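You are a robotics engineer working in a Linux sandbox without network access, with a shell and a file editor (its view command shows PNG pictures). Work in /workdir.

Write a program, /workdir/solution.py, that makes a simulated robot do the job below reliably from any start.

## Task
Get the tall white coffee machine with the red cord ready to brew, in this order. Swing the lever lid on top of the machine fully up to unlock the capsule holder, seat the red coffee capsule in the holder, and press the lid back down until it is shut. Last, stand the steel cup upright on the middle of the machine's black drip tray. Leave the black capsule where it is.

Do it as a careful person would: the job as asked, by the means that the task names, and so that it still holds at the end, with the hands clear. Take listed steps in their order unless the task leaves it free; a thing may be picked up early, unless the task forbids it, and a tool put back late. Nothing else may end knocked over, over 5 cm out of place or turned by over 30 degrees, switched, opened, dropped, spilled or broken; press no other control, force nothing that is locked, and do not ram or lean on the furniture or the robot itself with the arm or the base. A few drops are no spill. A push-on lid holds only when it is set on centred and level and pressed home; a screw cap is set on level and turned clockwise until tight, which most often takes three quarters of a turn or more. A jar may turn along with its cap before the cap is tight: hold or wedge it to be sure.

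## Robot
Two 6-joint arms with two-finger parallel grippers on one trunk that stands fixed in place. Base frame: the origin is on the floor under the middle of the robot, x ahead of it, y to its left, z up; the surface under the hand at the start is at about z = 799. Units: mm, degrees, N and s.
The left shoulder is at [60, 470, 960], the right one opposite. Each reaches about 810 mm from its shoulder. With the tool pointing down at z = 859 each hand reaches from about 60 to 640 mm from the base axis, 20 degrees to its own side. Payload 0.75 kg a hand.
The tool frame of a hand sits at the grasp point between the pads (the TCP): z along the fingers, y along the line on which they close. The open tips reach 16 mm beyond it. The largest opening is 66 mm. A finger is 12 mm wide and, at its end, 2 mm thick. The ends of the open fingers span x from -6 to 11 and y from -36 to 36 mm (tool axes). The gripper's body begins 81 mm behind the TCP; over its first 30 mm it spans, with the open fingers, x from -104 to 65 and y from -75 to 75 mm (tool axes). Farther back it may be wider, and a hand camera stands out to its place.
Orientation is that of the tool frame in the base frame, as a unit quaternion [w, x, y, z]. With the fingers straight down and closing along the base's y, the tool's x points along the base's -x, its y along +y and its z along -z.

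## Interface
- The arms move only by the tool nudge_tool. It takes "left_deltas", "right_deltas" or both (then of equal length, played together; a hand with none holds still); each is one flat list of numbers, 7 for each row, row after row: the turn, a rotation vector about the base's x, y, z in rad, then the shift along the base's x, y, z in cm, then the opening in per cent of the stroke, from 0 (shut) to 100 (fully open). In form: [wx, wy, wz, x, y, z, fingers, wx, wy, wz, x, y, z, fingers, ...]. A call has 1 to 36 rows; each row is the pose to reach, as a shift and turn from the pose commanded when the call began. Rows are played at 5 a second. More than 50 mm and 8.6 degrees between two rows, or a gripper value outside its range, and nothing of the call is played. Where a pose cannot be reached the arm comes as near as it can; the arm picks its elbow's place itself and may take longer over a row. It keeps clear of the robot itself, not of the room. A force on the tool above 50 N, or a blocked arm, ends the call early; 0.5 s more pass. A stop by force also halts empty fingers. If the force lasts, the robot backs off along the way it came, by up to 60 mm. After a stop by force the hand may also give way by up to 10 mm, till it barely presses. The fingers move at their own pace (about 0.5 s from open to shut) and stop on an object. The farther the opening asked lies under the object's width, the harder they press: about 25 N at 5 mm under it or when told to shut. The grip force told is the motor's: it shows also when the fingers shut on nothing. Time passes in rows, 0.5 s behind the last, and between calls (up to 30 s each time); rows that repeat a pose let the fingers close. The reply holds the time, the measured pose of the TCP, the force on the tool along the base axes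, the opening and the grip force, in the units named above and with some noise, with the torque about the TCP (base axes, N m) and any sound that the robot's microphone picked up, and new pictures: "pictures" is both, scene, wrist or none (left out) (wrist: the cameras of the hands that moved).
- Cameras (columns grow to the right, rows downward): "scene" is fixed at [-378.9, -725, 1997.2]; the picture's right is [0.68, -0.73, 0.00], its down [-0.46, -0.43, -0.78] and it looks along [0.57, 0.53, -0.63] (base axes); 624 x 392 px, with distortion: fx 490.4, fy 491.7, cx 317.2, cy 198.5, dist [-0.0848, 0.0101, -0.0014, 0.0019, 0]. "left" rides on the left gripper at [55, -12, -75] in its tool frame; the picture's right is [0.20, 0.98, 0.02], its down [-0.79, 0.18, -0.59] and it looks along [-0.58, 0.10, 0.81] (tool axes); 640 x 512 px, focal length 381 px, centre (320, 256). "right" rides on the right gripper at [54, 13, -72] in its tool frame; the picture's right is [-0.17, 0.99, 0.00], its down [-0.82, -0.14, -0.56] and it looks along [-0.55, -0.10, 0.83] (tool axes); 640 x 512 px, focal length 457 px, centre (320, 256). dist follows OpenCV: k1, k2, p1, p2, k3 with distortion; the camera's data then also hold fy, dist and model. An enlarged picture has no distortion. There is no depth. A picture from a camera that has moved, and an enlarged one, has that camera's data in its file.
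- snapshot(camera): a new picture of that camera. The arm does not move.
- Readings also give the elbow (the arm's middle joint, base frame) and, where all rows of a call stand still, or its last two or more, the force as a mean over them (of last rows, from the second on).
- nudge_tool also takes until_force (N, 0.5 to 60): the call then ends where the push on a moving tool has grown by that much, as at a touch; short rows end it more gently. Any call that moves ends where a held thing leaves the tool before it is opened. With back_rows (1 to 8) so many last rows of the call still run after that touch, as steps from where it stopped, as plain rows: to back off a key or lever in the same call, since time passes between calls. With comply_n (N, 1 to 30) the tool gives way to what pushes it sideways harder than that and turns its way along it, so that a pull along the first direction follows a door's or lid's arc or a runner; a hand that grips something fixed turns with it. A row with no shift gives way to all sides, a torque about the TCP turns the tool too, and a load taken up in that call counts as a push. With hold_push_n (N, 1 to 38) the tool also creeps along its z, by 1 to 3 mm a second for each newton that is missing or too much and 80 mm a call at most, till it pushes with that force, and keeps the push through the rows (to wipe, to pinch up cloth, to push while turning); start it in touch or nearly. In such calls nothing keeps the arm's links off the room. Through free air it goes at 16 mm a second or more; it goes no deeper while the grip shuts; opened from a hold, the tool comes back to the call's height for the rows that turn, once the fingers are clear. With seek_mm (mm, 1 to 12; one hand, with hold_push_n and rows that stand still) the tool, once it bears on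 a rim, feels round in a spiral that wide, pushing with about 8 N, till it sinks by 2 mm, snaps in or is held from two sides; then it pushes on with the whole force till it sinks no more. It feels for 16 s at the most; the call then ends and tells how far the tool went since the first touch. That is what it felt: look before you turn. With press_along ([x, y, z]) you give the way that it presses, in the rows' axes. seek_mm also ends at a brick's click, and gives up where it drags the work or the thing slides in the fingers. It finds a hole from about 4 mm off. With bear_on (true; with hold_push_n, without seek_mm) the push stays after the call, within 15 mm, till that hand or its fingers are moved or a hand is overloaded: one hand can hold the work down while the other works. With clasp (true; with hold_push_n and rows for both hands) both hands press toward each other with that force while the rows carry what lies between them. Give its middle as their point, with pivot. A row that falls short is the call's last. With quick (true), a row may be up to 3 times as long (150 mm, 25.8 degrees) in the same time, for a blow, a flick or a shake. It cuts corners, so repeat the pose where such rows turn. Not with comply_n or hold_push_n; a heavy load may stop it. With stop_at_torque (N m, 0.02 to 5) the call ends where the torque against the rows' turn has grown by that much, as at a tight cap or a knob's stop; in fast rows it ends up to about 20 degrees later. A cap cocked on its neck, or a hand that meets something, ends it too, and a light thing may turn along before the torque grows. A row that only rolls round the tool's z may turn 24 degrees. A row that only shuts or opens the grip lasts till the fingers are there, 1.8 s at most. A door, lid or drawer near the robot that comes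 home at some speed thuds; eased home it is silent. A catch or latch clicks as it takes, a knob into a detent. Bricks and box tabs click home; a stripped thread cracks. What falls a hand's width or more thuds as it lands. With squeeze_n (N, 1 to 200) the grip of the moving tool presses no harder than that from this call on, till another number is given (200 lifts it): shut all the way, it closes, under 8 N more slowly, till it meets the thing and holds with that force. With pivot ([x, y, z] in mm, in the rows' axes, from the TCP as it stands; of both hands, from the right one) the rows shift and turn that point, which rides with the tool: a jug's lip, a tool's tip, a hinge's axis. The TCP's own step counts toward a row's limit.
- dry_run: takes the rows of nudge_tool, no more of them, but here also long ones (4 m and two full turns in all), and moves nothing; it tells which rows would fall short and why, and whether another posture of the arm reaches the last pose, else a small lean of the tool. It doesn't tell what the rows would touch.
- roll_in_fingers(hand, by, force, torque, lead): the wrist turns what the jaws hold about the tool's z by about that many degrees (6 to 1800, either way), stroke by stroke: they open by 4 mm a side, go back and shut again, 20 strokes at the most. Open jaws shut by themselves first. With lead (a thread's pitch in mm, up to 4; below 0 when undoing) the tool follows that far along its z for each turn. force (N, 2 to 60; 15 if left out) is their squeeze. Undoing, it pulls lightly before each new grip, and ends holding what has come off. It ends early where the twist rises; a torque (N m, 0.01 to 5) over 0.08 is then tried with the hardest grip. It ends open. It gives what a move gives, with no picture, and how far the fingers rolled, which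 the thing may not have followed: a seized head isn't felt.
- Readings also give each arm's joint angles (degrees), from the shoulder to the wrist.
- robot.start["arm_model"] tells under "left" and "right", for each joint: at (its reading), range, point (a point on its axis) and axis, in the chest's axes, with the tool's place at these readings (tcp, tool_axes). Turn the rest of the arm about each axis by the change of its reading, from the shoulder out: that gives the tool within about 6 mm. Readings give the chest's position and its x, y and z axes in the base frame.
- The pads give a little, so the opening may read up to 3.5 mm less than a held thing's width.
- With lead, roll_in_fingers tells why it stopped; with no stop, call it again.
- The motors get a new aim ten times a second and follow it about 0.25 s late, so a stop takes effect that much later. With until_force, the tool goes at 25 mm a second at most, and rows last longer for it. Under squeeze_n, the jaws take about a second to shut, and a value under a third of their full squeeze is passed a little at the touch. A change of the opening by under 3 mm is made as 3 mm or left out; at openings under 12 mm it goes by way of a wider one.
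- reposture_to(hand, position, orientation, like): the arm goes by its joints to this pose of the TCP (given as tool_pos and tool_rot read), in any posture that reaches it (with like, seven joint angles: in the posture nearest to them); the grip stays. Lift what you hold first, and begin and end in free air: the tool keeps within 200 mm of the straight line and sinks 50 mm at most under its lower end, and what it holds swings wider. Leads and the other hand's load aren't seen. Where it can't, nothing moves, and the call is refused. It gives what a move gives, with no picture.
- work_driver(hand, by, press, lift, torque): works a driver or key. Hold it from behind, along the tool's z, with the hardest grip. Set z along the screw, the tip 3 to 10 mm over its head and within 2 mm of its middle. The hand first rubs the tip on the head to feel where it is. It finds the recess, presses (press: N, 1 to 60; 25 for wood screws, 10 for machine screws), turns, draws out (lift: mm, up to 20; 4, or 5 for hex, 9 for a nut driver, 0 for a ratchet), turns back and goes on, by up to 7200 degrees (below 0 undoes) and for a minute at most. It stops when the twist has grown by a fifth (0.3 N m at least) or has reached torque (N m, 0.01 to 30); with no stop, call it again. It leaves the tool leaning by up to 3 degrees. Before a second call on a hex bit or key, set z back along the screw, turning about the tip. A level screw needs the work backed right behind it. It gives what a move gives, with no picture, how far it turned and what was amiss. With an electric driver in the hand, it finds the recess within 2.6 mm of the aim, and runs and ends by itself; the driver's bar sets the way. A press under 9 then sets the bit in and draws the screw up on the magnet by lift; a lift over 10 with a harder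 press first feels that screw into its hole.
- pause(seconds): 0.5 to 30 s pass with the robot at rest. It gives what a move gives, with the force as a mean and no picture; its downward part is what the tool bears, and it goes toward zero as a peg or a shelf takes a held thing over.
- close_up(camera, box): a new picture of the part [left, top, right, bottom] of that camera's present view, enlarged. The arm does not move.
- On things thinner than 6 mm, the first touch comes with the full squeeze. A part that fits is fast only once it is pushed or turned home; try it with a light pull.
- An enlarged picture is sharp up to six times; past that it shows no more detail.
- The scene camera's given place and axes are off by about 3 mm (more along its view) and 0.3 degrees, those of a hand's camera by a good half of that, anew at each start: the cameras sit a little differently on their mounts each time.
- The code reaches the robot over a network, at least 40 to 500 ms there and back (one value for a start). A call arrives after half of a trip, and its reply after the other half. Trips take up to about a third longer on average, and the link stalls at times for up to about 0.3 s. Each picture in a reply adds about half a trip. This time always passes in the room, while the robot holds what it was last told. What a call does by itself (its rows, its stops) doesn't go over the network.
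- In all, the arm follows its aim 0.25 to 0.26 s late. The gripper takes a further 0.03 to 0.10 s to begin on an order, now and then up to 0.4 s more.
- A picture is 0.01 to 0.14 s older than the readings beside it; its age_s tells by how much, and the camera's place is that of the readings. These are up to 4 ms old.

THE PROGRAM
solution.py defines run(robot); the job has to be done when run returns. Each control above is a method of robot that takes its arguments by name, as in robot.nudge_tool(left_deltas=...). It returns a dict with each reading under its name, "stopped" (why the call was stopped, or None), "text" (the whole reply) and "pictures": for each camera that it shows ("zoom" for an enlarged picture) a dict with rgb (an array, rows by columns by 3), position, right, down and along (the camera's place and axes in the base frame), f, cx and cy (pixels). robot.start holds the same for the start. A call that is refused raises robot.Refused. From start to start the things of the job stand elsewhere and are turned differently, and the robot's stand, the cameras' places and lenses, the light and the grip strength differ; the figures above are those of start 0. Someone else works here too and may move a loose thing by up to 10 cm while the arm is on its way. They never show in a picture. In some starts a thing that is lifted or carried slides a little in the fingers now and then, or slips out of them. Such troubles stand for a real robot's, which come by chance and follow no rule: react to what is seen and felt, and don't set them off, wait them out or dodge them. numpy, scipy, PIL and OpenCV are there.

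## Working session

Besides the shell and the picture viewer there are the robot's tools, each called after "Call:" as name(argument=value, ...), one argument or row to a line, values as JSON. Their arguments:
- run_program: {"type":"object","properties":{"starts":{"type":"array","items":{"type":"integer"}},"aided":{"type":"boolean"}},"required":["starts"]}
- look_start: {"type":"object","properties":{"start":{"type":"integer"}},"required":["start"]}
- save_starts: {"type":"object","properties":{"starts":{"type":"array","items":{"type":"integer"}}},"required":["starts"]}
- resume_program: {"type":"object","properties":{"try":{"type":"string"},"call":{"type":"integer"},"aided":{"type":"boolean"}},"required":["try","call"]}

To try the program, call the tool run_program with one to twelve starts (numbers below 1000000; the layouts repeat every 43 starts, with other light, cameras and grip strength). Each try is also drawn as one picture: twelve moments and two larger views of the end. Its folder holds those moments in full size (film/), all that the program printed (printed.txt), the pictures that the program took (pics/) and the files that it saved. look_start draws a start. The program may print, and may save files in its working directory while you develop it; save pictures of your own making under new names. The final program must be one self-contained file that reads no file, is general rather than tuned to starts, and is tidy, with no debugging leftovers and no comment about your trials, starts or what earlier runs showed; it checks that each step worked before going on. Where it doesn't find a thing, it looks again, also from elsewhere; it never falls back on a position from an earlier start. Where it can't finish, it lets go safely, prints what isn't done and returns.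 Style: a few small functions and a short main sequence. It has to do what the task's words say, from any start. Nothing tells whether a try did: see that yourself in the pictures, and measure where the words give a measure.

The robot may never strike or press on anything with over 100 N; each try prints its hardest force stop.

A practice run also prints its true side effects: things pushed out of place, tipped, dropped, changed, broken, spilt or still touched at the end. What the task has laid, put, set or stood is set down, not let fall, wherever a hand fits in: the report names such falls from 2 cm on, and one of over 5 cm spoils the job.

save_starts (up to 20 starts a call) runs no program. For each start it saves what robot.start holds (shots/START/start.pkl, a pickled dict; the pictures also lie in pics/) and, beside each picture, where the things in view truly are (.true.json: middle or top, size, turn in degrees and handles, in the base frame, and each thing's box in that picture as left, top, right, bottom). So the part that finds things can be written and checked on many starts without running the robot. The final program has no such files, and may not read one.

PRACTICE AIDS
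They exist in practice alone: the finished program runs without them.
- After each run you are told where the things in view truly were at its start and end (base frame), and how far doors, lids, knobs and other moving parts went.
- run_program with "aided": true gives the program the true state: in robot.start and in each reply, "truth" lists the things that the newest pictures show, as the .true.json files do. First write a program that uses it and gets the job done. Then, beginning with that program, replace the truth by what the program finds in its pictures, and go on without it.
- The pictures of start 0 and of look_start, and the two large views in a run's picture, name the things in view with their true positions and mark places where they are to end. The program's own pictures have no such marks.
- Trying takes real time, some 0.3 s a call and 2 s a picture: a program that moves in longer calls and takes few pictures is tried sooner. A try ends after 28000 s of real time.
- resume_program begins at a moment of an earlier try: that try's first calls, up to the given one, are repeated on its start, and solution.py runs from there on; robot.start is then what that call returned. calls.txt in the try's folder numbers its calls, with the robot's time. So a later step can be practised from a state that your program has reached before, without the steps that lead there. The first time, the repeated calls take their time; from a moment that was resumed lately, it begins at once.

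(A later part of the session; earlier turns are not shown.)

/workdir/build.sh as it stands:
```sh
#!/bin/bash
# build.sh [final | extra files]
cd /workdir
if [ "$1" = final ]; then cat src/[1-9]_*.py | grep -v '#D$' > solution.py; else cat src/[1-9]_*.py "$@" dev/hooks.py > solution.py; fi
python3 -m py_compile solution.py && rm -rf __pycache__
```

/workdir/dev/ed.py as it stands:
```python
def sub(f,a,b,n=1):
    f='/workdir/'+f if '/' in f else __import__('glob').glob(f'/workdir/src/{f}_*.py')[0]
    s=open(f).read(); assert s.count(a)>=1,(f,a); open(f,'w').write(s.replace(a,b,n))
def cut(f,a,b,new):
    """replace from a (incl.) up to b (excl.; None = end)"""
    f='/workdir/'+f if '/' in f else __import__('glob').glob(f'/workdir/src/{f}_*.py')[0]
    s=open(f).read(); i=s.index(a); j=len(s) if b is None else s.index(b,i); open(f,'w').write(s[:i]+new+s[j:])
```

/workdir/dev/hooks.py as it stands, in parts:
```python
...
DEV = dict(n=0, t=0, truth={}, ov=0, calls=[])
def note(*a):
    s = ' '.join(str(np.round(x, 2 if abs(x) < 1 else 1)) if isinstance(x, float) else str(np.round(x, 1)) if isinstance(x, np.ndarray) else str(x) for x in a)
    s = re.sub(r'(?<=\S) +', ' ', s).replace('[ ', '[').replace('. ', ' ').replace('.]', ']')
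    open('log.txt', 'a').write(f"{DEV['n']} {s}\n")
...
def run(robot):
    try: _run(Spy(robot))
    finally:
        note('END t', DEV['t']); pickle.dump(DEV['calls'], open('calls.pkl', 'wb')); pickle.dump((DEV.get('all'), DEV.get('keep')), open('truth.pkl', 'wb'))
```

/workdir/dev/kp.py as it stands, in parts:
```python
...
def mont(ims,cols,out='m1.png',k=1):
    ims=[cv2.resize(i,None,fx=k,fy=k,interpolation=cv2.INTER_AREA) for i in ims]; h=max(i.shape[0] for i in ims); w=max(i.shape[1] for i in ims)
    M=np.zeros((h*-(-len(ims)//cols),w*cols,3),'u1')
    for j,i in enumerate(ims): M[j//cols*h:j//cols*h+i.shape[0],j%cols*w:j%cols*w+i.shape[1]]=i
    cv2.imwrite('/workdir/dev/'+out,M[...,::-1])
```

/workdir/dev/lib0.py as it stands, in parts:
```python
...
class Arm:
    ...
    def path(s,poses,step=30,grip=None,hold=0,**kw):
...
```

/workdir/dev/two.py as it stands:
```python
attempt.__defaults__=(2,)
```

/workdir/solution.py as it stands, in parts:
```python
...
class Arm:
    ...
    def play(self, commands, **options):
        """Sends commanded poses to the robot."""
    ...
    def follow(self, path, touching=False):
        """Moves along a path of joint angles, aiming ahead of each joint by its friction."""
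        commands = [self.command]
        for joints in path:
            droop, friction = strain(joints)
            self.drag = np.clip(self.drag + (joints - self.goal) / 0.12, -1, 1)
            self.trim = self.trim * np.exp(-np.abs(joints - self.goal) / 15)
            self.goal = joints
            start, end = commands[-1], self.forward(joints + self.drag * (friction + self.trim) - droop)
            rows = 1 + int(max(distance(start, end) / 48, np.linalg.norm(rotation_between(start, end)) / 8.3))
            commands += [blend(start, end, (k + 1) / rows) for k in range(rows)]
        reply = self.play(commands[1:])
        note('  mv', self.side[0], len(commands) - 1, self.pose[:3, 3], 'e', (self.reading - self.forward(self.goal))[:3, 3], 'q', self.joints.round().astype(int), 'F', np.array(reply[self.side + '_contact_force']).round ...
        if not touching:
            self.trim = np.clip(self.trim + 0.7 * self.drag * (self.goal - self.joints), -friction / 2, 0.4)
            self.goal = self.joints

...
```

Call:
run_program(
  starts=[3,10,0,21,1,17,29,37],
  aided=true,
)

```text
start 3: the program crashed; ended at 3 s after 1 calls; force stops 0; side effects: none; picture: runs/019_start3/film.png
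truly, at the start (base frame, mm): capsule lid middle [627.0, -384.0, 1143.0], turned to -0.0 degrees (shut 0.0, open 100.0); coffee capsule middle [497.0, 152.0, 813.0], turned 71.0 degrees; capsule holder top [623.0, -385.0, 1104.0], turned -88.0 degrees; steel cup middle [576.0, 285.0, 839.0], turned -118.0 degrees; coffee machine drip tray top [596.0, -386.0, 866.0], turned -88.0 degrees; long coffee key middle [556.0, -405.0, 1042.0], slid to -0.0 (shut 0.0, open 2.0); espresso key middle [555.0, -369.0, 1042.0], slid to -0.0 (shut 0.0, open 2.0); capsule coffee machine middle [673.0, -383.0, 961.0], turned -88.0 degrees
truly, at the end (base frame, mm): capsule lid middle [627.0, -384.0, 1143.0], turned to -0.0 degrees (shut 0.0, open 100.0); coffee capsule middle [497.0, 152.0, 813.0], turned 71.0 degrees; capsule holder top [623.0, -385.0, 1104.0], turned -88.0 degrees; steel cup middle [576.0, 285.0, 839.0], turned -118.0 degrees; coffee machine drip tray top [596.0, -386.0, 866.0], turned -88.0 degrees; long coffee key middle [556.0, -405.0, 1042.0], slid to -0.0 (shut 0.0, open 2.0); espresso key middle [555.0, -369.0, 1042.0], slid to -0.0 (shut 0.0, open 2.0); long spoon middle [476.0, 736.0, 801.0], turned 174.0 degrees; capsule coffee machine middle [673.0, -383.0, 961.0], turned -88.0 degrees
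truly, parts that move: capsule lid turns from 0 (shut) to 100 (open) degrees: -0 at the start, -0 to -0 on the way, -0 at the end; long coffee key slides from 0 (shut) to 2 (open) mm: -0 at the start, -0 to -0 on the way, -0 at the end; espresso key slides from 0 (shut) to 2 (open) mm: -0 at the start, -0 to -0 on the way, -0 at the end
Traceback (most recent call last):
  File "solution.py", line 1276, in run
    try: _run(Spy(robot))
         ~~~~^^^^^^^^^^^^
  File "solution.py", line 1230, in run
    while to_do and attempt(work, *to_do[0]):
                    ~~~~~~~^^^^^^^^^^^^^^^^^
  File "solution.py", line 1217, in attempt
    survey(work)
    ~~~~~~^^^^^^
  File "solution.py", line 855, in survey
    work.park(work.left)
    ~~~~~~~~~^^^^^^^^^^^
  File "solution.py", line 772, in park
    self.travel(arm, np.array([-arm.sign * outward, -62, 147, 0, 75, 0.0]))
    ~~~~~~~~~~~^^^^^^^^^^^^^^^^^^^^^^^^^^^^^^^^^^^^^^^^^^^^^^^^^^^^^^^^^^^^
  File "solution.py", line 763, in travel
    arm.swing(stop)
    ~~~~~~~~~^^^^^^
  File "solution.py", line 284, in swing
    self.follow([start + (joints - start) * part for part in eased(rows)])
    ~~~~~~~~~~~^^^^^^^^^^^^^^^^^^^^^^^^^^^^^^^^^^^^^^^^^^^^^^^^^^^^^^^^^^^
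  File "solution.py", line 257, in follow
    note('  mv', self.side[0], len(commands) - 1, self.pose[:3, 3], 'e', (self.reading - self.forward(self.goal))[:3, 3], 'q', self.joints.round().astype(int), 'F', np.array(reply[self.side + '_contact_force']).round().astype(int), self.gap)  #D
                                                                                                                                                                              ~~~~~^^^^^^^^^^^^^^^^^^^^^^^^^^^^^^
TypeError: 'NoneType' object is not subscriptable

start 10: the program crashed; ended at 3 s after 1 calls; force stops 0; side effects: none; picture: runs/019_start10/film.png
truly, at the start (base frame, mm): capsule lid middle [381.0, -844.0, 1151.0], turned to -0.0 degrees (shut 0.0, open 100.0); coffee capsule middle [647.0, -431.0, 820.0], turned 148.0 degrees; capsule holder top [377.0, -842.0, 1112.0], turned -126.0 degrees; steel cup middle [719.0, -208.0, 848.0], turned -154.0 degrees; coffee machine drip tray top [355.0, -826.0, 874.0], turned -126.0 degrees; long coffee key middle [311.0, -817.0, 1050.0], slid to -0.0 (shut 0.0, open 2.0); espresso key middle [332.0, -788.0, 1050.0], slid to -0.0 (shut 0.0, open 2.0); capsule coffee machine middle [418.0, -871.0, 969.0], turned -126.0 degrees
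truly, at the end (base frame, mm): capsule lid middle [381.0, -844.0, 1151.0], turned to -0.0 degrees (shut 0.0, open 100.0); coffee capsule middle [647.0, -431.0, 820.0], turned 148.0 degrees; capsule holder top [377.0, -842.0, 1112.0], turned -126.0 degrees; steel cup middle [719.0, -208.0, 848.0], turned -154.0 degrees; coffee machine drip tray top [355.0, -826.0, 874.0], turned -126.0 degrees; long coffee key middle [311.0, -817.0, 1050.0], slid to -0.0 (shut 0.0, open 2.0); espresso key middle [332.0, -788.0, 1050.0], slid to -0.0 (shut 0.0, open 2.0); capsule coffee machine middle [418.0, -871.0, 969.0], turned -126.0 degrees
truly, parts that move: capsule lid turns from 0 (shut) to 100 (open) degrees: -0 at the start, -0 to -0 on the way, -0 at the end; long coffee key slides from 0 (shut) to 2 (open) mm: -0 at the start, -0 to -0 on the way, -0 at the end; espresso key slides from 0 (shut) to 2 (open) mm: -0 at the start, -0 to -0 on the way, -0 at the end
Traceback (most recent call last):
  File "solution.py", line 1276, in run
    try: _run(Spy(robot))
         ~~~~^^^^^^^^^^^^
  File "solution.py", line 1230, in run
    while to_do and attempt(work, *to_do[0]):
                    ~~~~~~~^^^^^^^^^^^^^^^^^
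  File "solution.py", line 1217, in attempt
    survey(work)
    ~~~~~~^^^^^^
  File "solution.py", line 855, in survey
    work.park(work.left)
    ~~~~~~~~~^^^^^^^^^^^
  File "solution.py", line 772, in park
    self.travel(arm, np.array([-arm.sign * outward, -62, 147, 0, 75, 0.0]))
    ~~~~~~~~~~~^^^^^^^^^^^^^^^^^^^^^^^^^^^^^^^^^^^^^^^^^^^^^^^^^^^^^^^^^^^^
  File "solution.py", line 763, in travel
    arm.swing(stop)
    ~~~~~~~~~^^^^^^
  File "solution.py", line 284, in swing
    self.follow([start + (joints - start) * part for part in eased(rows)])
    ~~~~~~~~~~~^^^^^^^^^^^^^^^^^^^^^^^^^^^^^^^^^^^^^^^^^^^^^^^^^^^^^^^^^^^
  File "solution.py", line 257, in follow
    note('  mv', self.side[0], len(commands) - 1, self.pose[:3, 3], 'e', (self.reading - self.forward(self.goal))[:3, 3], 'q', self.joints.round().astype(int), 'F', np.array(reply[self.side + '_contact_force']).round().astype(int), self.gap)  #D
                                                                                                                                                                              ~~~~~^^^^^^^^^^^^^^^^^^^^^^^^^^^^^^
TypeError: 'NoneType' object is not subscriptable

start 0: the program crashed; ended at 3 s after 1 calls; force stops 0; side effects: none; picture: runs/019_start0/film.png
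truly, at the start (base frame, mm): capsule lid middle [554.0, -216.0, 1143.0], turned to -0.0 degrees (shut 0.0, open 100.0); coffee capsule middle [471.0, 359.0, 813.0], turned -3.0 degrees; steel cup middle [413.0, 546.0, 839.0], turned 108.0 degrees; coffee machine drip tray top [522.0, -217.0, 866.0], turned -88.0 degrees; long coffee key middle [482.0, -236.0, 1042.0], slid to -0.0 (shut 0.0, open 2.0); television power key middle [575.0, -612.0, 1064.0], slid to -0.0 (shut 0.0, open 2.0); espresso key middle [481.0, -200.0, 1042.0], slid to -0.0 (shut 0.0, open 2.0); capsule coffee machine middle [599.0, -215.0, 962.0], turned -88.0 degrees
truly, at the end (base frame, mm): capsule lid middle [554.0, -216.0, 1143.0], turned to -0.0 degrees (shut 0.0, open 100.0); coffee capsule middle [471.0, 359.0, 813.0], turned -3.0 degrees; steel cup middle [413.0, 546.0, 839.0], turned 108.0 degrees; coffee machine drip tray top [522.0, -217.0, 866.0], turned -88.0 degrees; long coffee key middle [482.0, -236.0, 1042.0], slid to -0.0 (shut 0.0, open 2.0); television power key middle [575.0, -612.0, 1064.0], slid to -0.0 (shut 0.0, open 2.0); espresso key middle [481.0, -200.0, 1042.0], slid to -0.0 (shut 0.0, open 2.0); capsule coffee machine middle [599.0, -215.0, 962.0], turned -88.0 degrees
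truly, parts that move: capsule lid turns from 0 (shut) to 100 (open) degrees: -0 at the start, -0 to -0 on the way, -0 at the end; long coffee key slides from 0 (shut) to 2 (open) mm: -0 at the start, -0 to -0 on the way, -0 at the end; television power key slides from 0 (shut) to 2 (open) mm: -0 at the start, -0 to -0 on the way, -0 at the end; espresso key slides from 0 (shut) to 2 (open) mm: -0 at the start, -0 to -0 on the way, -0 at the end
Traceback (most recent call last):
  File "solution.py", line 1276, in run
    try: _run(Spy(robot))
         ~~~~^^^^^^^^^^^^
  File "solution.py", line 1230, in run
    while to_do and attempt(work, *to_do[0]):
                    ~~~~~~~^^^^^^^^^^^^^^^^^
  File "solution.py", line 1217, in attempt
    survey(work)
    ~~~~~~^^^^^^
  File "solution.py", line 855, in survey
    work.park(work.left)
    ~~~~~~~~~^^^^^^^^^^^
  File "solution.py", line 772, in park
    self.travel(arm, np.array([-arm.sign * outward, -62, 147, 0, 75, 0.0]))
    ~~~~~~~~~~~^^^^^^^^^^^^^^^^^^^^^^^^^^^^^^^^^^^^^^^^^^^^^^^^^^^^^^^^^^^^
  File "solution.py", line 763, in travel
    arm.swing(stop)
    ~~~~~~~~~^^^^^^
  File "solution.py", line 284, in swing
    self.follow([start + (joints - start) * part for part in eased(rows)])
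    ~~~~~~~~~~~^^^^^^^^^^^^^^^^^^^^^^^^^^^^^^^^^^^^^^^^^^^^^^^^^^^^^^^^^^^
  File "solution.py", line 257, in follow
    note('  mv', self.side[0], len(commands) - 1, self.pose[:3, 3], 'e', (self.reading - self.forward(self.goal))[:3, 3], 'q', self.joints.round().astype(int), 'F', np.array(reply[self.side + '_contact_force']).round().astype(int), self.gap)  #D
                                                                                                                                                                              ~~~~~^^^^^^^^^^^^^^^^^^^^^^^^^^^^^^
TypeError: 'NoneType' object is not subscriptable

start 21: the program crashed; ended at 3 s after 1 calls; force stops 0; side effects: none; picture: runs/019_start21/film.png
truly, at the start (base frame, mm): capsule lid middle [442.0, -764.0, 1144.0], turned to -0.0 degrees (shut 0.0, open 100.0); coffee capsule middle [699.0, -302.0, 813.0], turned -106.0 degrees; steel cup middle [725.0, -214.0, 840.0], turned -51.0 degrees; coffee machine drip tray top [415.0, -748.0, 867.0], turned -121.0 degrees; long coffee key middle [370.0, -743.0, 1043.0], slid to -0.0 (shut 0.0, open 2.0); espresso key middle [389.0, -712.0, 1043.0], slid to -0.0 (shut 0.0, open 2.0); capsule coffee machine middle [481.0, -787.0, 962.0], turned -121.0 degrees
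truly, at the end (base frame, mm): capsule lid middle [442.0, -764.0, 1144.0], turned to -0.0 degrees (shut 0.0, open 100.0); coffee capsule middle [699.0, -302.0, 813.0], turned -106.0 degrees; steel cup middle [725.0, -214.0, 840.0], turned -51.0 degrees; coffee machine drip tray top [415.0, -748.0, 867.0], turned -121.0 degrees; long coffee key middle [370.0, -743.0, 1043.0], slid to -0.0 (shut 0.0, open 2.0); espresso key middle [389.0, -712.0, 1043.0], slid to -0.0 (shut 0.0, open 2.0); capsule coffee machine middle [481.0, -787.0, 962.0], turned -121.0 degrees
truly, parts that move: capsule lid turns from 0 (shut) to 100 (open) degrees: -0 at the start, -0 to -0 on the way, -0 at the end; long coffee key slides from 0 (shut) to 2 (open) mm: -0 at the start, -0 to -0 on the way, -0 at the end; espresso key slides from 0 (shut) to 2 (open) mm: -0 at the start, -0 to -0 on the way, -0 at the end
Traceback (most recent call last):
  File "solution.py", line 1276, in run
    try: _run(Spy(robot))
         ~~~~^^^^^^^^^^^^
  File "solution.py", line 1230, in run
    while to_do and attempt(work, *to_do[0]):
                    ~~~~~~~^^^^^^^^^^^^^^^^^
  File "solution.py", line 1217, in attempt
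    survey(work)
    ~~~~~~^^^^^^
  File "solution.py", line 855, in survey
    work.park(work.left)
    ~~~~~~~~~^^^^^^^^^^^
  File "solution.py", line 772, in park
    self.travel(arm, np.array([-arm.sign * outward, -62, 147, 0, 75, 0.0]))
    ~~~~~~~~~~~^^^^^^^^^^^^^^^^^^^^^^^^^^^^^^^^^^^^^^^^^^^^^^^^^^^^^^^^^^^^
  File "solution.py", line 763, in travel
    arm.swing(stop)
    ~~~~~~~~~^^^^^^
  File "solution.py", line 284, in swing
    self.follow([start + (joints - start) * part for part in eased(rows)])
    ~~~~~~~~~~~^^^^^^^^^^^^^^^^^^^^^^^^^^^^^^^^^^^^^^^^^^^^^^^^^^^^^^^^^^^
  File "solution.py", line 257, in follow
    note('  mv', self.side[0], len(commands) - 1, self.pose[:3, 3], 'e', (self.reading - self.forward(self.goal))[:3, 3], 'q', self.joints.round().astype(int), 'F', np.array(reply[self.side + '_contact_force']).round().astype(int), self.gap)  #D
                                                                                                                                                                              ~~~~~^^^^^^^^^^^^^^^^^^^^^^^^^^^^^^
TypeError: 'NoneType' object is not subscriptable

start 1: the program crashed; ended at 3 s after 1 calls; force stops 0; side effects: none; picture: runs/019_start1/film.png
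truly, at the start (base frame, mm): capsule lid middle [544.0, -338.0, 1145.0], turned to -0.0 degrees (shut 0.0, open 100.0); coffee capsule middle [382.0, 125.0, 814.0], turned -39.0 degrees; capsule holder top [539.0, -340.0, 1106.0], turned -84.0 degrees; steel cup middle [459.0, 399.0, 839.0], turned -127.0 degrees; coffee machine drip tray top [512.0, -342.0, 868.0], turned -84.0 degrees; long coffee key middle [474.0, -364.0, 1044.0], slid to -0.0 (shut 0.0, open 2.0); espresso key middle [470.0, -329.0, 1044.0], slid to -0.0 (shut 0.0, open 2.0); capsule coffee machine middle [589.0, -334.0, 963.0], turned -84.0 degrees; humidifier mist dial middle [592.0, 443.0, 843.0], turned to 0.0 degrees (shut 0.0, open 120.0); humidifier tank middle [678.0, 494.0, 956.0], turned -92.0 degrees; long spoon middle [318.0, 768.0, 803.0], turned 178.0 degrees
truly, at the end (base frame, mm): capsule lid middle [544.0, -338.0, 1145.0], turned to -0.0 degrees (shut 0.0, open 100.0); coffee capsule middle [382.0, 125.0, 814.0], turned -39.0 degrees; capsule holder top [539.0, -340.0, 1106.0], turned -84.0 degrees; steel cup middle [459.0, 399.0, 839.0], turned -127.0 degrees; coffee machine drip tray top [512.0, -342.0, 868.0], turned -84.0 degrees; long coffee key middle [474.0, -364.0, 1044.0], slid to -0.0 (shut 0.0, open 2.0); espresso key middle [470.0, -329.0, 1044.0], slid to -0.0 (shut 0.0, open 2.0); long spoon middle [318.0, 768.0, 803.0], turned 178.0 degrees; capsule coffee machine middle [589.0, -334.0, 963.0], turned -84.0 degrees; toaster browning dial middle [444.0, 763.0, 839.0], turned to 100.0 degrees (shut 0.0, open 250.0); humidifier mist dial middle [592.0, 443.0, 843.0], turned to 0.0 degrees (shut 0.0, open 120.0)
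truly, parts that move: capsule lid turns from 0 (shut) to 100 (open) degrees: -0 at the start, -0 to -0 on the way, -0 at the end; long coffee key slides from 0 (shut) to 2 (open) mm: -0 at the start, -0 to -0 on the way, -0 at the end; espresso key slides from 0 (shut) to 2 (open) mm: -0 at the start, -0 to -0 on the way, -0 at the end; humidifier mist dial turns from 0 (shut) to 120 (open) degrees: 0 at the start, 0 to 0 on the way, 0 at the end; toaster browning dial turns from 0 (shut) to 250 (open) degrees: 100 at the start, 100 to 100 on the way, 100 at the end
Traceback (most recent call last):
  File "solution.py", line 1276, in run
    try: _run(Spy(robot))
         ~~~~^^^^^^^^^^^^
  File "solution.py", line 1230, in run
    while to_do and attempt(work, *to_do[0]):
                    ~~~~~~~^^^^^^^^^^^^^^^^^
  File "solution.py", line 1217, in attempt
    survey(work)
    ~~~~~~^^^^^^
  File "solution.py", line 855, in survey
    work.park(work.left)
    ~~~~~~~~~^^^^^^^^^^^
  File "solution.py", line 772, in park
    self.travel(arm, np.array([-arm.sign * outward, -62, 147, 0, 75, 0.0]))
    ~~~~~~~~~~~^^^^^^^^^^^^^^^^^^^^^^^^^^^^^^^^^^^^^^^^^^^^^^^^^^^^^^^^^^^^
  File "solution.py", line 763, in travel
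    arm.swing(stop)
    ~~~~~~~~~^^^^^^
  File "solution.py", line 284, in swing
    self.follow([start + (joints - start) * part for part in eased(rows)])
    ~~~~~~~~~~~^^^^^^^^^^^^^^^^^^^^^^^^^^^^^^^^^^^^^^^^^^^^^^^^^^^^^^^^^^^
  File "solution.py", line 257, in follow
    note('  mv', self.side[0], len(commands) - 1, self.pose[:3, 3], 'e', (self.reading - self.forward(self.goal))[:3, 3], 'q', self.joints.round().astype(int), 'F', np.array(reply[self.side + '_contact_force']).round().astype(int), self.gap)  #D
                                                                                                                                                                              ~~~~~^^^^^^^^^^^^^^^^^^^^^^^^^^^^^^
TypeError: 'NoneType' object is not subscriptable

start 17: the program crashed; ended at 3 s after 1 calls; force stops 0; side effects: none; picture: runs/019_start17/film.png
truly, at the start (base frame, mm): capsule lid middle [514.0, -369.0, 1149.0], turned to -0.0 degrees (shut 0.0, open 100.0); coffee capsule middle [329.0, 181.0, 819.0], turned -132.0 degrees; steel cup middle [436.0, 218.0, 844.0], turned -123.0 degrees; coffee machine drip tray top [483.0, -370.0, 872.0], turned -89.0 degrees; long coffee key middle [443.0, -389.0, 1048.0], slid to -0.0 (shut 0.0, open 2.0); espresso key middle [442.0, -353.0, 1048.0], slid to -0.0 (shut 0.0, open 2.0); capsule coffee machine middle [560.0, -368.0, 967.0], turned -89.0 degrees; long spoon middle [378.0, 753.0, 807.0], turned 173.0 degrees; coffee machine tank middle [660.0, -366.0, 945.0], turned -89.0 degrees
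truly, at the end (base frame, mm): capsule lid middle [514.0, -369.0, 1149.0], turned to -0.0 degrees (shut 0.0, open 100.0); coffee capsule middle [329.0, 181.0, 819.0], turned -132.0 degrees; steel cup middle [436.0, 218.0, 844.0], turned -123.0 degrees; coffee machine drip tray top [483.0, -370.0, 872.0], turned -89.0 degrees; long coffee key middle [443.0, -389.0, 1048.0], slid to -0.0 (shut 0.0, open 2.0); espresso key middle [442.0, -353.0, 1048.0], slid to -0.0 (shut 0.0, open 2.0); capsule coffee machine middle [560.0, -368.0, 967.0], turned -89.0 degrees; long spoon middle [378.0, 753.0, 807.0], turned 173.0 degrees; toaster browning dial middle [504.0, 737.0, 843.0], turned to 100.0 degrees (shut 0.0, open 250.0); coffee machine tank middle [660.0, -366.0, 945.0], turned -89.0 degrees
truly, parts that move: capsule lid turns from 0 (shut) to 100 (open) degrees: -0 at the start, -0 to -0 on the way, -0 at the end; long coffee key slides from 0 (shut) to 2 (open) mm: -0 at the start, -0 to -0 on the way, -0 at the end; espresso key slides from 0 (shut) to 2 (open) mm: -0 at the start, -0 to -0 on the way, -0 at the end; toaster browning dial turns from 0 (shut) to 250 (open) degrees: 100 at the start, 100 to 100 on the way, 100 at the end
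Traceback (most recent call last):
  File "solution.py", line 1276, in run
    try: _run(Spy(robot))
         ~~~~^^^^^^^^^^^^
  File "solution.py", line 1230, in run
    while to_do and attempt(work, *to_do[0]):
                    ~~~~~~~^^^^^^^^^^^^^^^^^
  File "solution.py", line 1217, in attempt
    survey(work)
    ~~~~~~^^^^^^
  File "solution.py", line 855, in survey
    work.park(work.left)
    ~~~~~~~~~^^^^^^^^^^^
  File "solution.py", line 772, in park
    self.travel(arm, np.array([-arm.sign * outward, -62, 147, 0, 75, 0.0]))
    ~~~~~~~~~~~^^^^^^^^^^^^^^^^^^^^^^^^^^^^^^^^^^^^^^^^^^^^^^^^^^^^^^^^^^^^
  File "solution.py", line 763, in travel
    arm.swing(stop)
    ~~~~~~~~~^^^^^^
  File "solution.py", line 284, in swing
    self.follow([start + (joints - start) * part for part in eased(rows)])
    ~~~~~~~~~~~^^^^^^^^^^^^^^^^^^^^^^^^^^^^^^^^^^^^^^^^^^^^^^^^^^^^^^^^^^^
  File "solution.py", line 257, in follow
    note('  mv', self.side[0], len(commands) - 1, self.pose[:3, 3], 'e', (self.reading - self.forward(self.goal))[:3, 3], 'q', self.joints.round().astype(int), 'F', np.array(reply[self.side + '_contact_force']).round().astype(int), self.gap)  #D
                                                                                                                                                                              ~~~~~^^^^^^^^^^^^^^^^^^^^^^^^^^^^^^
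TypeError: 'NoneType' object is not subscriptable

start 29: the program crashed; ended at 3 s after 1 calls; force stops 0; side effects: none; picture: runs/019_start29/film.png
truly, at the start (base frame, mm): capsule lid middle [610.0, -377.0, 1153.0], turned to -0.0 degrees (shut 0.0, open 100.0); coffee capsule middle [443.0, 254.0, 822.0], turned 157.0 degrees; capsule holder top [605.0, -377.0, 1114.0], turned -87.0 degrees; steel cup middle [502.0, 355.0, 846.0], turned 42.0 degrees; coffee machine drip tray top [578.0, -379.0, 876.0], turned -87.0 degrees; long coffee key middle [539.0, -399.0, 1052.0], slid to -0.0 (shut 0.0, open 2.0); espresso key middle [537.0, -363.0, 1052.0], slid to -0.0 (shut 0.0, open 2.0); capsule coffee machine middle [655.0, -375.0, 971.0], turned -87.0 degrees; long spoon middle [443.0, 741.0, 811.0], turned 175.0 degrees
truly, at the end (base frame, mm): capsule lid middle [610.0, -377.0, 1153.0], turned to -0.0 degrees (shut 0.0, open 100.0); coffee capsule middle [443.0, 254.0, 822.0], turned 157.0 degrees; capsule holder top [605.0, -377.0, 1114.0], turned -87.0 degrees; steel cup middle [502.0, 355.0, 846.0], turned 42.0 degrees; coffee machine drip tray top [578.0, -379.0, 876.0], turned -87.0 degrees; long coffee key middle [539.0, -399.0, 1052.0], slid to -0.0 (shut 0.0, open 2.0); espresso key middle [537.0, -363.0, 1052.0], slid to -0.0 (shut 0.0, open 2.0); long spoon middle [443.0, 741.0, 811.0], turned 175.0 degrees; capsule coffee machine middle [655.0, -375.0, 971.0], turned -87.0 degrees
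truly, parts that move: capsule lid turns from 0 (shut) to 100 (open) degrees: -0 at the start, -0 to -0 on the way, -0 at the end; long coffee key slides from 0 (shut) to 2 (open) mm: -0 at the start, -0 to -0 on the way, -0 at the end; espresso key slides from 0 (shut) to 2 (open) mm: -0 at the start, -0 to -0 on the way, -0 at the end
Traceback (most recent call last):
  File "solution.py", line 1276, in run
    try: _run(Spy(robot))
         ~~~~^^^^^^^^^^^^
  File "solution.py", line 1230, in run
    while to_do and attempt(work, *to_do[0]):
                    ~~~~~~~^^^^^^^^^^^^^^^^^
  File "solution.py", line 1217, in attempt
    survey(work)
    ~~~~~~^^^^^^
  File "solution.py", line 855, in survey
    work.park(work.left)
    ~~~~~~~~~^^^^^^^^^^^
  File "solution.py", line 772, in park
    self.travel(arm, np.array([-arm.sign * outward, -62, 147, 0, 75, 0.0]))
    ~~~~~~~~~~~^^^^^^^^^^^^^^^^^^^^^^^^^^^^^^^^^^^^^^^^^^^^^^^^^^^^^^^^^^^^
  File "solution.py", line 763, in travel
    arm.swing(stop)
    ~~~~~~~~~^^^^^^
  File "solution.py", line 284, in swing
    self.follow([start + (joints - start) * part for part in eased(rows)])
    ~~~~~~~~~~~^^^^^^^^^^^^^^^^^^^^^^^^^^^^^^^^^^^^^^^^^^^^^^^^^^^^^^^^^^^
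  File "solution.py", line 257, in follow
    note('  mv', self.side[0], len(commands) - 1, self.pose[:3, 3], 'e', (self.reading - self.forward(self.goal))[:3, 3], 'q', self.joints.round().astype(int), 'F', np.array(reply[self.side + '_contact_force']).round().astype(int), self.gap)  #D
                                                                                                                                                                              ~~~~~^^^^^^^^^^^^^^^^^^^^^^^^^^^^^^
TypeError: 'NoneType' object is not subscriptable

start 37: the program crashed; ended at 3 s after 1 calls; force stops 0; side effects: none; picture: runs/019_start37/film.png
truly, at the start (base frame, mm): capsule lid middle [428.0, -799.0, 1148.0], turned to -0.0 degrees (shut 0.0, open 100.0); coffee capsule middle [673.0, -399.0, 818.0], turned -174.0 degrees; steel cup middle [645.0, -252.0, 842.0], turned 175.0 degrees; coffee machine drip tray top [402.0, -782.0, 871.0], turned -124.0 degrees; long coffee key middle [358.0, -774.0, 1047.0], slid to -0.0 (shut 0.0, open 2.0); espresso key middle [378.0, -744.0, 1047.0], slid to -0.0 (shut 0.0, open 2.0); capsule coffee machine middle [465.0, -825.0, 967.0], turned -124.0 degrees
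truly, at the end (base frame, mm): capsule lid middle [428.0, -799.0, 1148.0], turned to -0.0 degrees (shut 0.0, open 100.0); coffee capsule middle [673.0, -399.0, 818.0], turned -174.0 degrees; steel cup middle [645.0, -252.0, 842.0], turned 175.0 degrees; coffee machine drip tray top [402.0, -782.0, 871.0], turned -124.0 degrees; long coffee key middle [358.0, -774.0, 1047.0], slid to -0.0 (shut 0.0, open 2.0); espresso key middle [378.0, -744.0, 1047.0], slid to -0.0 (shut 0.0, open 2.0); capsule coffee machine middle [465.0, -825.0, 967.0], turned -124.0 degrees
truly, parts that move: capsule lid turns from 0 (shut) to 100 (open) degrees: -0 at the start, -0 to -0 on the way, -0 at the end; long coffee key slides from 0 (shut) to 2 (open) mm: -0 at the start, -0 to -0 on the way, -0 at the end; espresso key slides from 0 (shut) to 2 (open) mm: -0 at the start, -0 to -0 on the way, -0 at the end
Traceback (most recent call last):
  File "solution.py", line 1276, in run
    try: _run(Spy(robot))
         ~~~~^^^^^^^^^^^^
  File "solution.py", line 1230, in run
    while to_do and attempt(work, *to_do[0]):
                    ~~~~~~~^^^^^^^^^^^^^^^^^
  File "solution.py", line 1217, in attempt
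    survey(work)
    ~~~~~~^^^^^^
  File "solution.py", line 855, in survey
    work.park(work.left)
    ~~~~~~~~~^^^^^^^^^^^
  File "solution.py", line 772, in park
    self.travel(arm, np.array([-arm.sign * outward, -62, 147, 0, 75, 0.0]))
    ~~~~~~~~~~~^^^^^^^^^^^^^^^^^^^^^^^^^^^^^^^^^^^^^^^^^^^^^^^^^^^^^^^^^^^^
  File "solution.py", line 763, in travel
    arm.swing(stop)
    ~~~~~~~~~^^^^^^
  File "solution.py", line 284, in swing
    self.follow([start + (joints - start) * part for part in eased(rows)])
    ~~~~~~~~~~~^^^^^^^^^^^^^^^^^^^^^^^^^^^^^^^^^^^^^^^^^^^^^^^^^^^^^^^^^^^
  File "solution.py", line 257, in follow
    note('  mv', self.side[0], len(commands) - 1, self.pose[:3, 3], 'e', (self.reading - self.forward(self.goal))[:3, 3], 'q', self.joints.round().astype(int), 'F', np.array(reply[self.side + '_contact_force']).round().astype(int), self.gap)  #D
                                                                                                                                                                              ~~~~~^^^^^^^^^^^^^^^^^^^^^^^^^^^^^^
TypeError: 'NoneType' object is not subscriptable
```

```bash
cd /workdir && cat > /tmp/p4.py <<'EOF'
import sys; sys.path.insert(0,'/workdir/dev')
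from ed import *
sub('2',"        reply = self.play(commands[1:])","        self.play(commands[1:])")
sub('2',"np.array(reply[self.side + '_contact_force'])","np.array(DEV['calls'][-1][2][self.side + '_contact_force'])")
sub('dev/hooks.py',"    finally:\n","    except Exception as e: note('CRASH', traceback.format_exc()); print('CRASH', repr(e))\n    finally:\n")
EOF
python3 /tmp/p4.py; ./build.sh dev/two.py; python3 -m pyflakes solution.py 2>&1 | head
```

```text
python3.13: No module named pyflakes
```

Call:
run_program(
  starts=[0],
  aided=true,
)

```text
start 0: the program ran to its end; ended at 338 s after 222 calls; force stops 0; side effects: none; picture: runs/020_start0/film.png
truly, at the start (base frame, mm): capsule lid middle [554.0, -216.0, 1143.0], turned to -0.0 degrees (shut 0.0, open 100.0); coffee capsule middle [471.0, 359.0, 813.0], turned -3.0 degrees; steel cup middle [413.0, 546.0, 839.0], turned 108.0 degrees; coffee machine drip tray top [522.0, -217.0, 866.0], turned -88.0 degrees; long coffee key middle [482.0, -236.0, 1042.0], slid to -0.0 (shut 0.0, open 2.0); television power key middle [575.0, -612.0, 1064.0], slid to -0.0 (shut 0.0, open 2.0); espresso key middle [481.0, -200.0, 1042.0], slid to -0.0 (shut 0.0, open 2.0); capsule coffee machine middle [599.0, -215.0, 962.0], turned -88.0 degrees
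truly, at the end (base frame, mm): capsule lid middle [554.0, -214.0, 1143.0], turned to -0.0 degrees (shut 0.0, open 100.0); steel cup middle [520.0, -208.0, 906.0], turned -32.0 degrees; coffee machine drip tray top [522.0, -215.0, 866.0], turned -89.0 degrees; long coffee key middle [482.0, -234.0, 1042.0], slid to -0.0 (shut 0.0, open 2.0); espresso key middle [481.0, -198.0, 1042.0], slid to -0.0 (shut 0.0, open 2.0); strapped cable middle [457.0, -780.0, 842.0], turned -166.0 degrees; strapped cable middle [461.0, -782.0, 813.0], turned -111.0 degrees
truly, parts that move: capsule lid turns from 0 (shut) to 100 (open) degrees: -0 at the start, -0 to 100 on the way, -0 at the end; long coffee key slides from 0 (shut) to 2 (open) mm: -0 at the start, -0 to -0 on the way, -0 at the end; television power key slides from 0 (shut) to 2 (open) mm: -0 at the start, -0 to -0 on the way, -0 at the end; espresso key slides from 0 (shut) to 2 (open) mm: -0 at the start, -0 to -0 on the way, -0 at the end; humidifier mist dial turns from 0 (shut) to 120 (open) degrees: 0 at the start, 0 to 0 on the way, 0 at the end; long counter near door turns from 0 (shut) to 100 (open) degrees: 0 at the start, 0 to 0 on the way, 0 at the end; long counter far door turns from 0 (shut) to 100 (open) degrees: 0 at the start, 0 to 0 on the way, 0 at the end
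Could not stand the cup on the tray: the steel cup does not stand where it was expected
The machine is ready to brew.
```

```bash
cd /workdir && ./lg 0 DONE | grep -v -e correct -e 'sight [01]' | cut -c1-200
```

```text
== /workdir/runs/020_start0
31 DONE swing the lid up
31 FETCH -13.0 -13.0 12.0
32 PICK left red capsule 12.0 0.0 72.0
35 inspect red capsule [461 343.2 819 ] (array([471 , 364.8, 816.5]), np.float64(1.8)) c=[471 359 813] t=0 a=35 | c=[580 211 813] t=0 a=35
38 inspect red capsule [476.7 361.9 819.1] (array([476.3, 357.3, 821.4]), np.float64(0.8)) c=[471 359 813] t=0 a=38 | c=[580 211 813] t=0 a=38
44 hold 37.8 [6.7 1.1 8.8] (array([6.2, 0.9, 8.1]), array([0.2, 0.1, -0.1])) c=[472 359 833] t=0 a=44 | c=[580 211 813] t=0 a=44
44 handover 15.0 [400.8 -11.1 819.6] -57.1
47 hold 37.8 [6.2 0.9 8.1] (array([6.3, 0.6, 8.3]), array([0.1, 0.1, -0 ])) c=[395 -7 845] t=0 a=47 | c=[580 211 813] t=0 a=47
54 PUT -0.42
57 PICK right red capsule 12.0 0.0 58.0
60 inspect red capsule [399.8 -12.9 819.2] (array([391.9, -23.6, 813.8]), np.float64(1.6)) c=[393 -9 813] t=0 a=60 | c=[580 211 813] t=0 a=60
60 spare [588.4 203.1 811.1]
63 inspect red capsule [393.4 -22.3 817.2] (array([392.5, -23.8, 818.2]), np.float64(1.0)) c=[393 -9 813] t=0 a=63 | c=[580 211 813] t=0 a=63
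63 spare [587 201 813.7]
71 hold 37.7 [0.2 0.6 7.5] (array([0.6, 1.1, 6.7]), array([-0.9, 1.5, 0.5])) c=[393 -8 834] t=0 a=71 | c=[580 211 813] t=0 a=71
76 hold 37.7 [0.6 1.1 6.7] (array([0.2, 0.8, 6.6]), array([-0.1, 0.2, 0.1])) c=[477 -263 1172] t=2 a=76
77 above c=[546 -215 1146] t=3 a=77 t=[549 -215 1104] a=77
85 SEAT -2.9 c=[546 -216 1118] t=2 a=85
90 seated (array([0.1, -0.7, -3.4]), 2) c=[547 -216 1118] t=0 a=90 t=[549 -215 1104] a=90
90 DONE seat the red capsule
104   !! nudge_tool {'heard': 'click'}
109 lid angle 0.5 0.34408534 c=[554 -214 1143] n=-0 a=109
109 DONE press the lid shut
109 FETCH -13.0 -13.0 11.4
110 PICK left steel cup 11.4 15.0 65.0
113 inspect steel cup [403.4 529.3 872 ] (array([414.3, 547 , 881 ]), np.float64(0.5)) c=[413 546 839] t=0 a=113
116 inspect steel cup [414.4 546.4 880.5] False c=[454 456 839] t=0 a=116
116 TROUBLE the steel cup does not stand where it was expected
129 scene machine [596.6 -225.8 793 ] 0.9 0.94
129 c=[599 -214 962] t=0 a=109
135 spot steel cup [444.3 440.7 871.9] stretch% 101.6
144 lid angle 0.0 0.34920633 c=[554 -214 1143] n=-0 a=144
144 FETCH -12.9 -12.9 12.0
145 PICK left steel cup 12.0 0.0 65.0
148 inspect steel cup [444.3 440.7 871.9] (array([462.2, 458.9, 872 ]), np.float64(0.2)) c=[454 456 839] t=0 a=148
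148 spare [603.2 214.8 816.3]
148 PICK left steel cup 12.0 0.0 65.0
151 inspect steel cup [462.4 459 872.1] (array([463.1, 458.3, 872.2]), np.float64(0.2)) c=[454 456 839] t=0 a=151
154 inspect steel cup [463 458.4 872.1] (array([463 , 454.5, 873.6]), np.float64(0.4)) c=[454 456 839] t=0 a=154
160 hold 5.3 [6.5 -34.3 -6 ] (array([-4.1, -32.7, -4.1]), array([1.2, -2.9, -0.5])) c=[468 455 862] t=4 a=160
160 handover 15.2 [402.3 -8.5 873.4] -59.0
163 hold 5.3 [6.5 -34.3 -6 ] (array([7 , -19.7, -23.5]), array([-4.7, 0.7, 2.2])) c=[402 -14 872] t=4 a=163
170 PUT -1.5
173 PICK right steel cup 11.4 15.0 45.0
177 inspect steel cup [402.2 -9.7 871.7] (array([397 , -32.4, 872 ]), np.float64(1.0)) c=[401 -19 839] t=0 a=177
177 spare [581.1 202.6 813.3]
180 inspect steel cup [397.2 -32.5 872 ] (array([395.6, -35.4, 872.8]), np.float64(1.7)) c=[401 -19 839] t=0 a=180
180 spare [581.7 201.7 814 ]
186 hold 6.0 [5 34 -11.4] False c=[406 -5 855] t=7 a=186
190 hold 6.0 [5 34 -11.4] False c=[442 -220 935] t=16 a=190
203 STAND -8.2
209 cup on tray [-16.3 7.5 79.9] 0.7 c=[505 -207 906] t=0 a=209 t=[522 -215 866] a=209
218 cup on tray [-1.4 6.4 79.2] 0.65 c=[520 -208 906] t=0 a=218 t=[522 -215 866] a=218
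218 DONE stand the cup on the tray
222 END t 337.9
```

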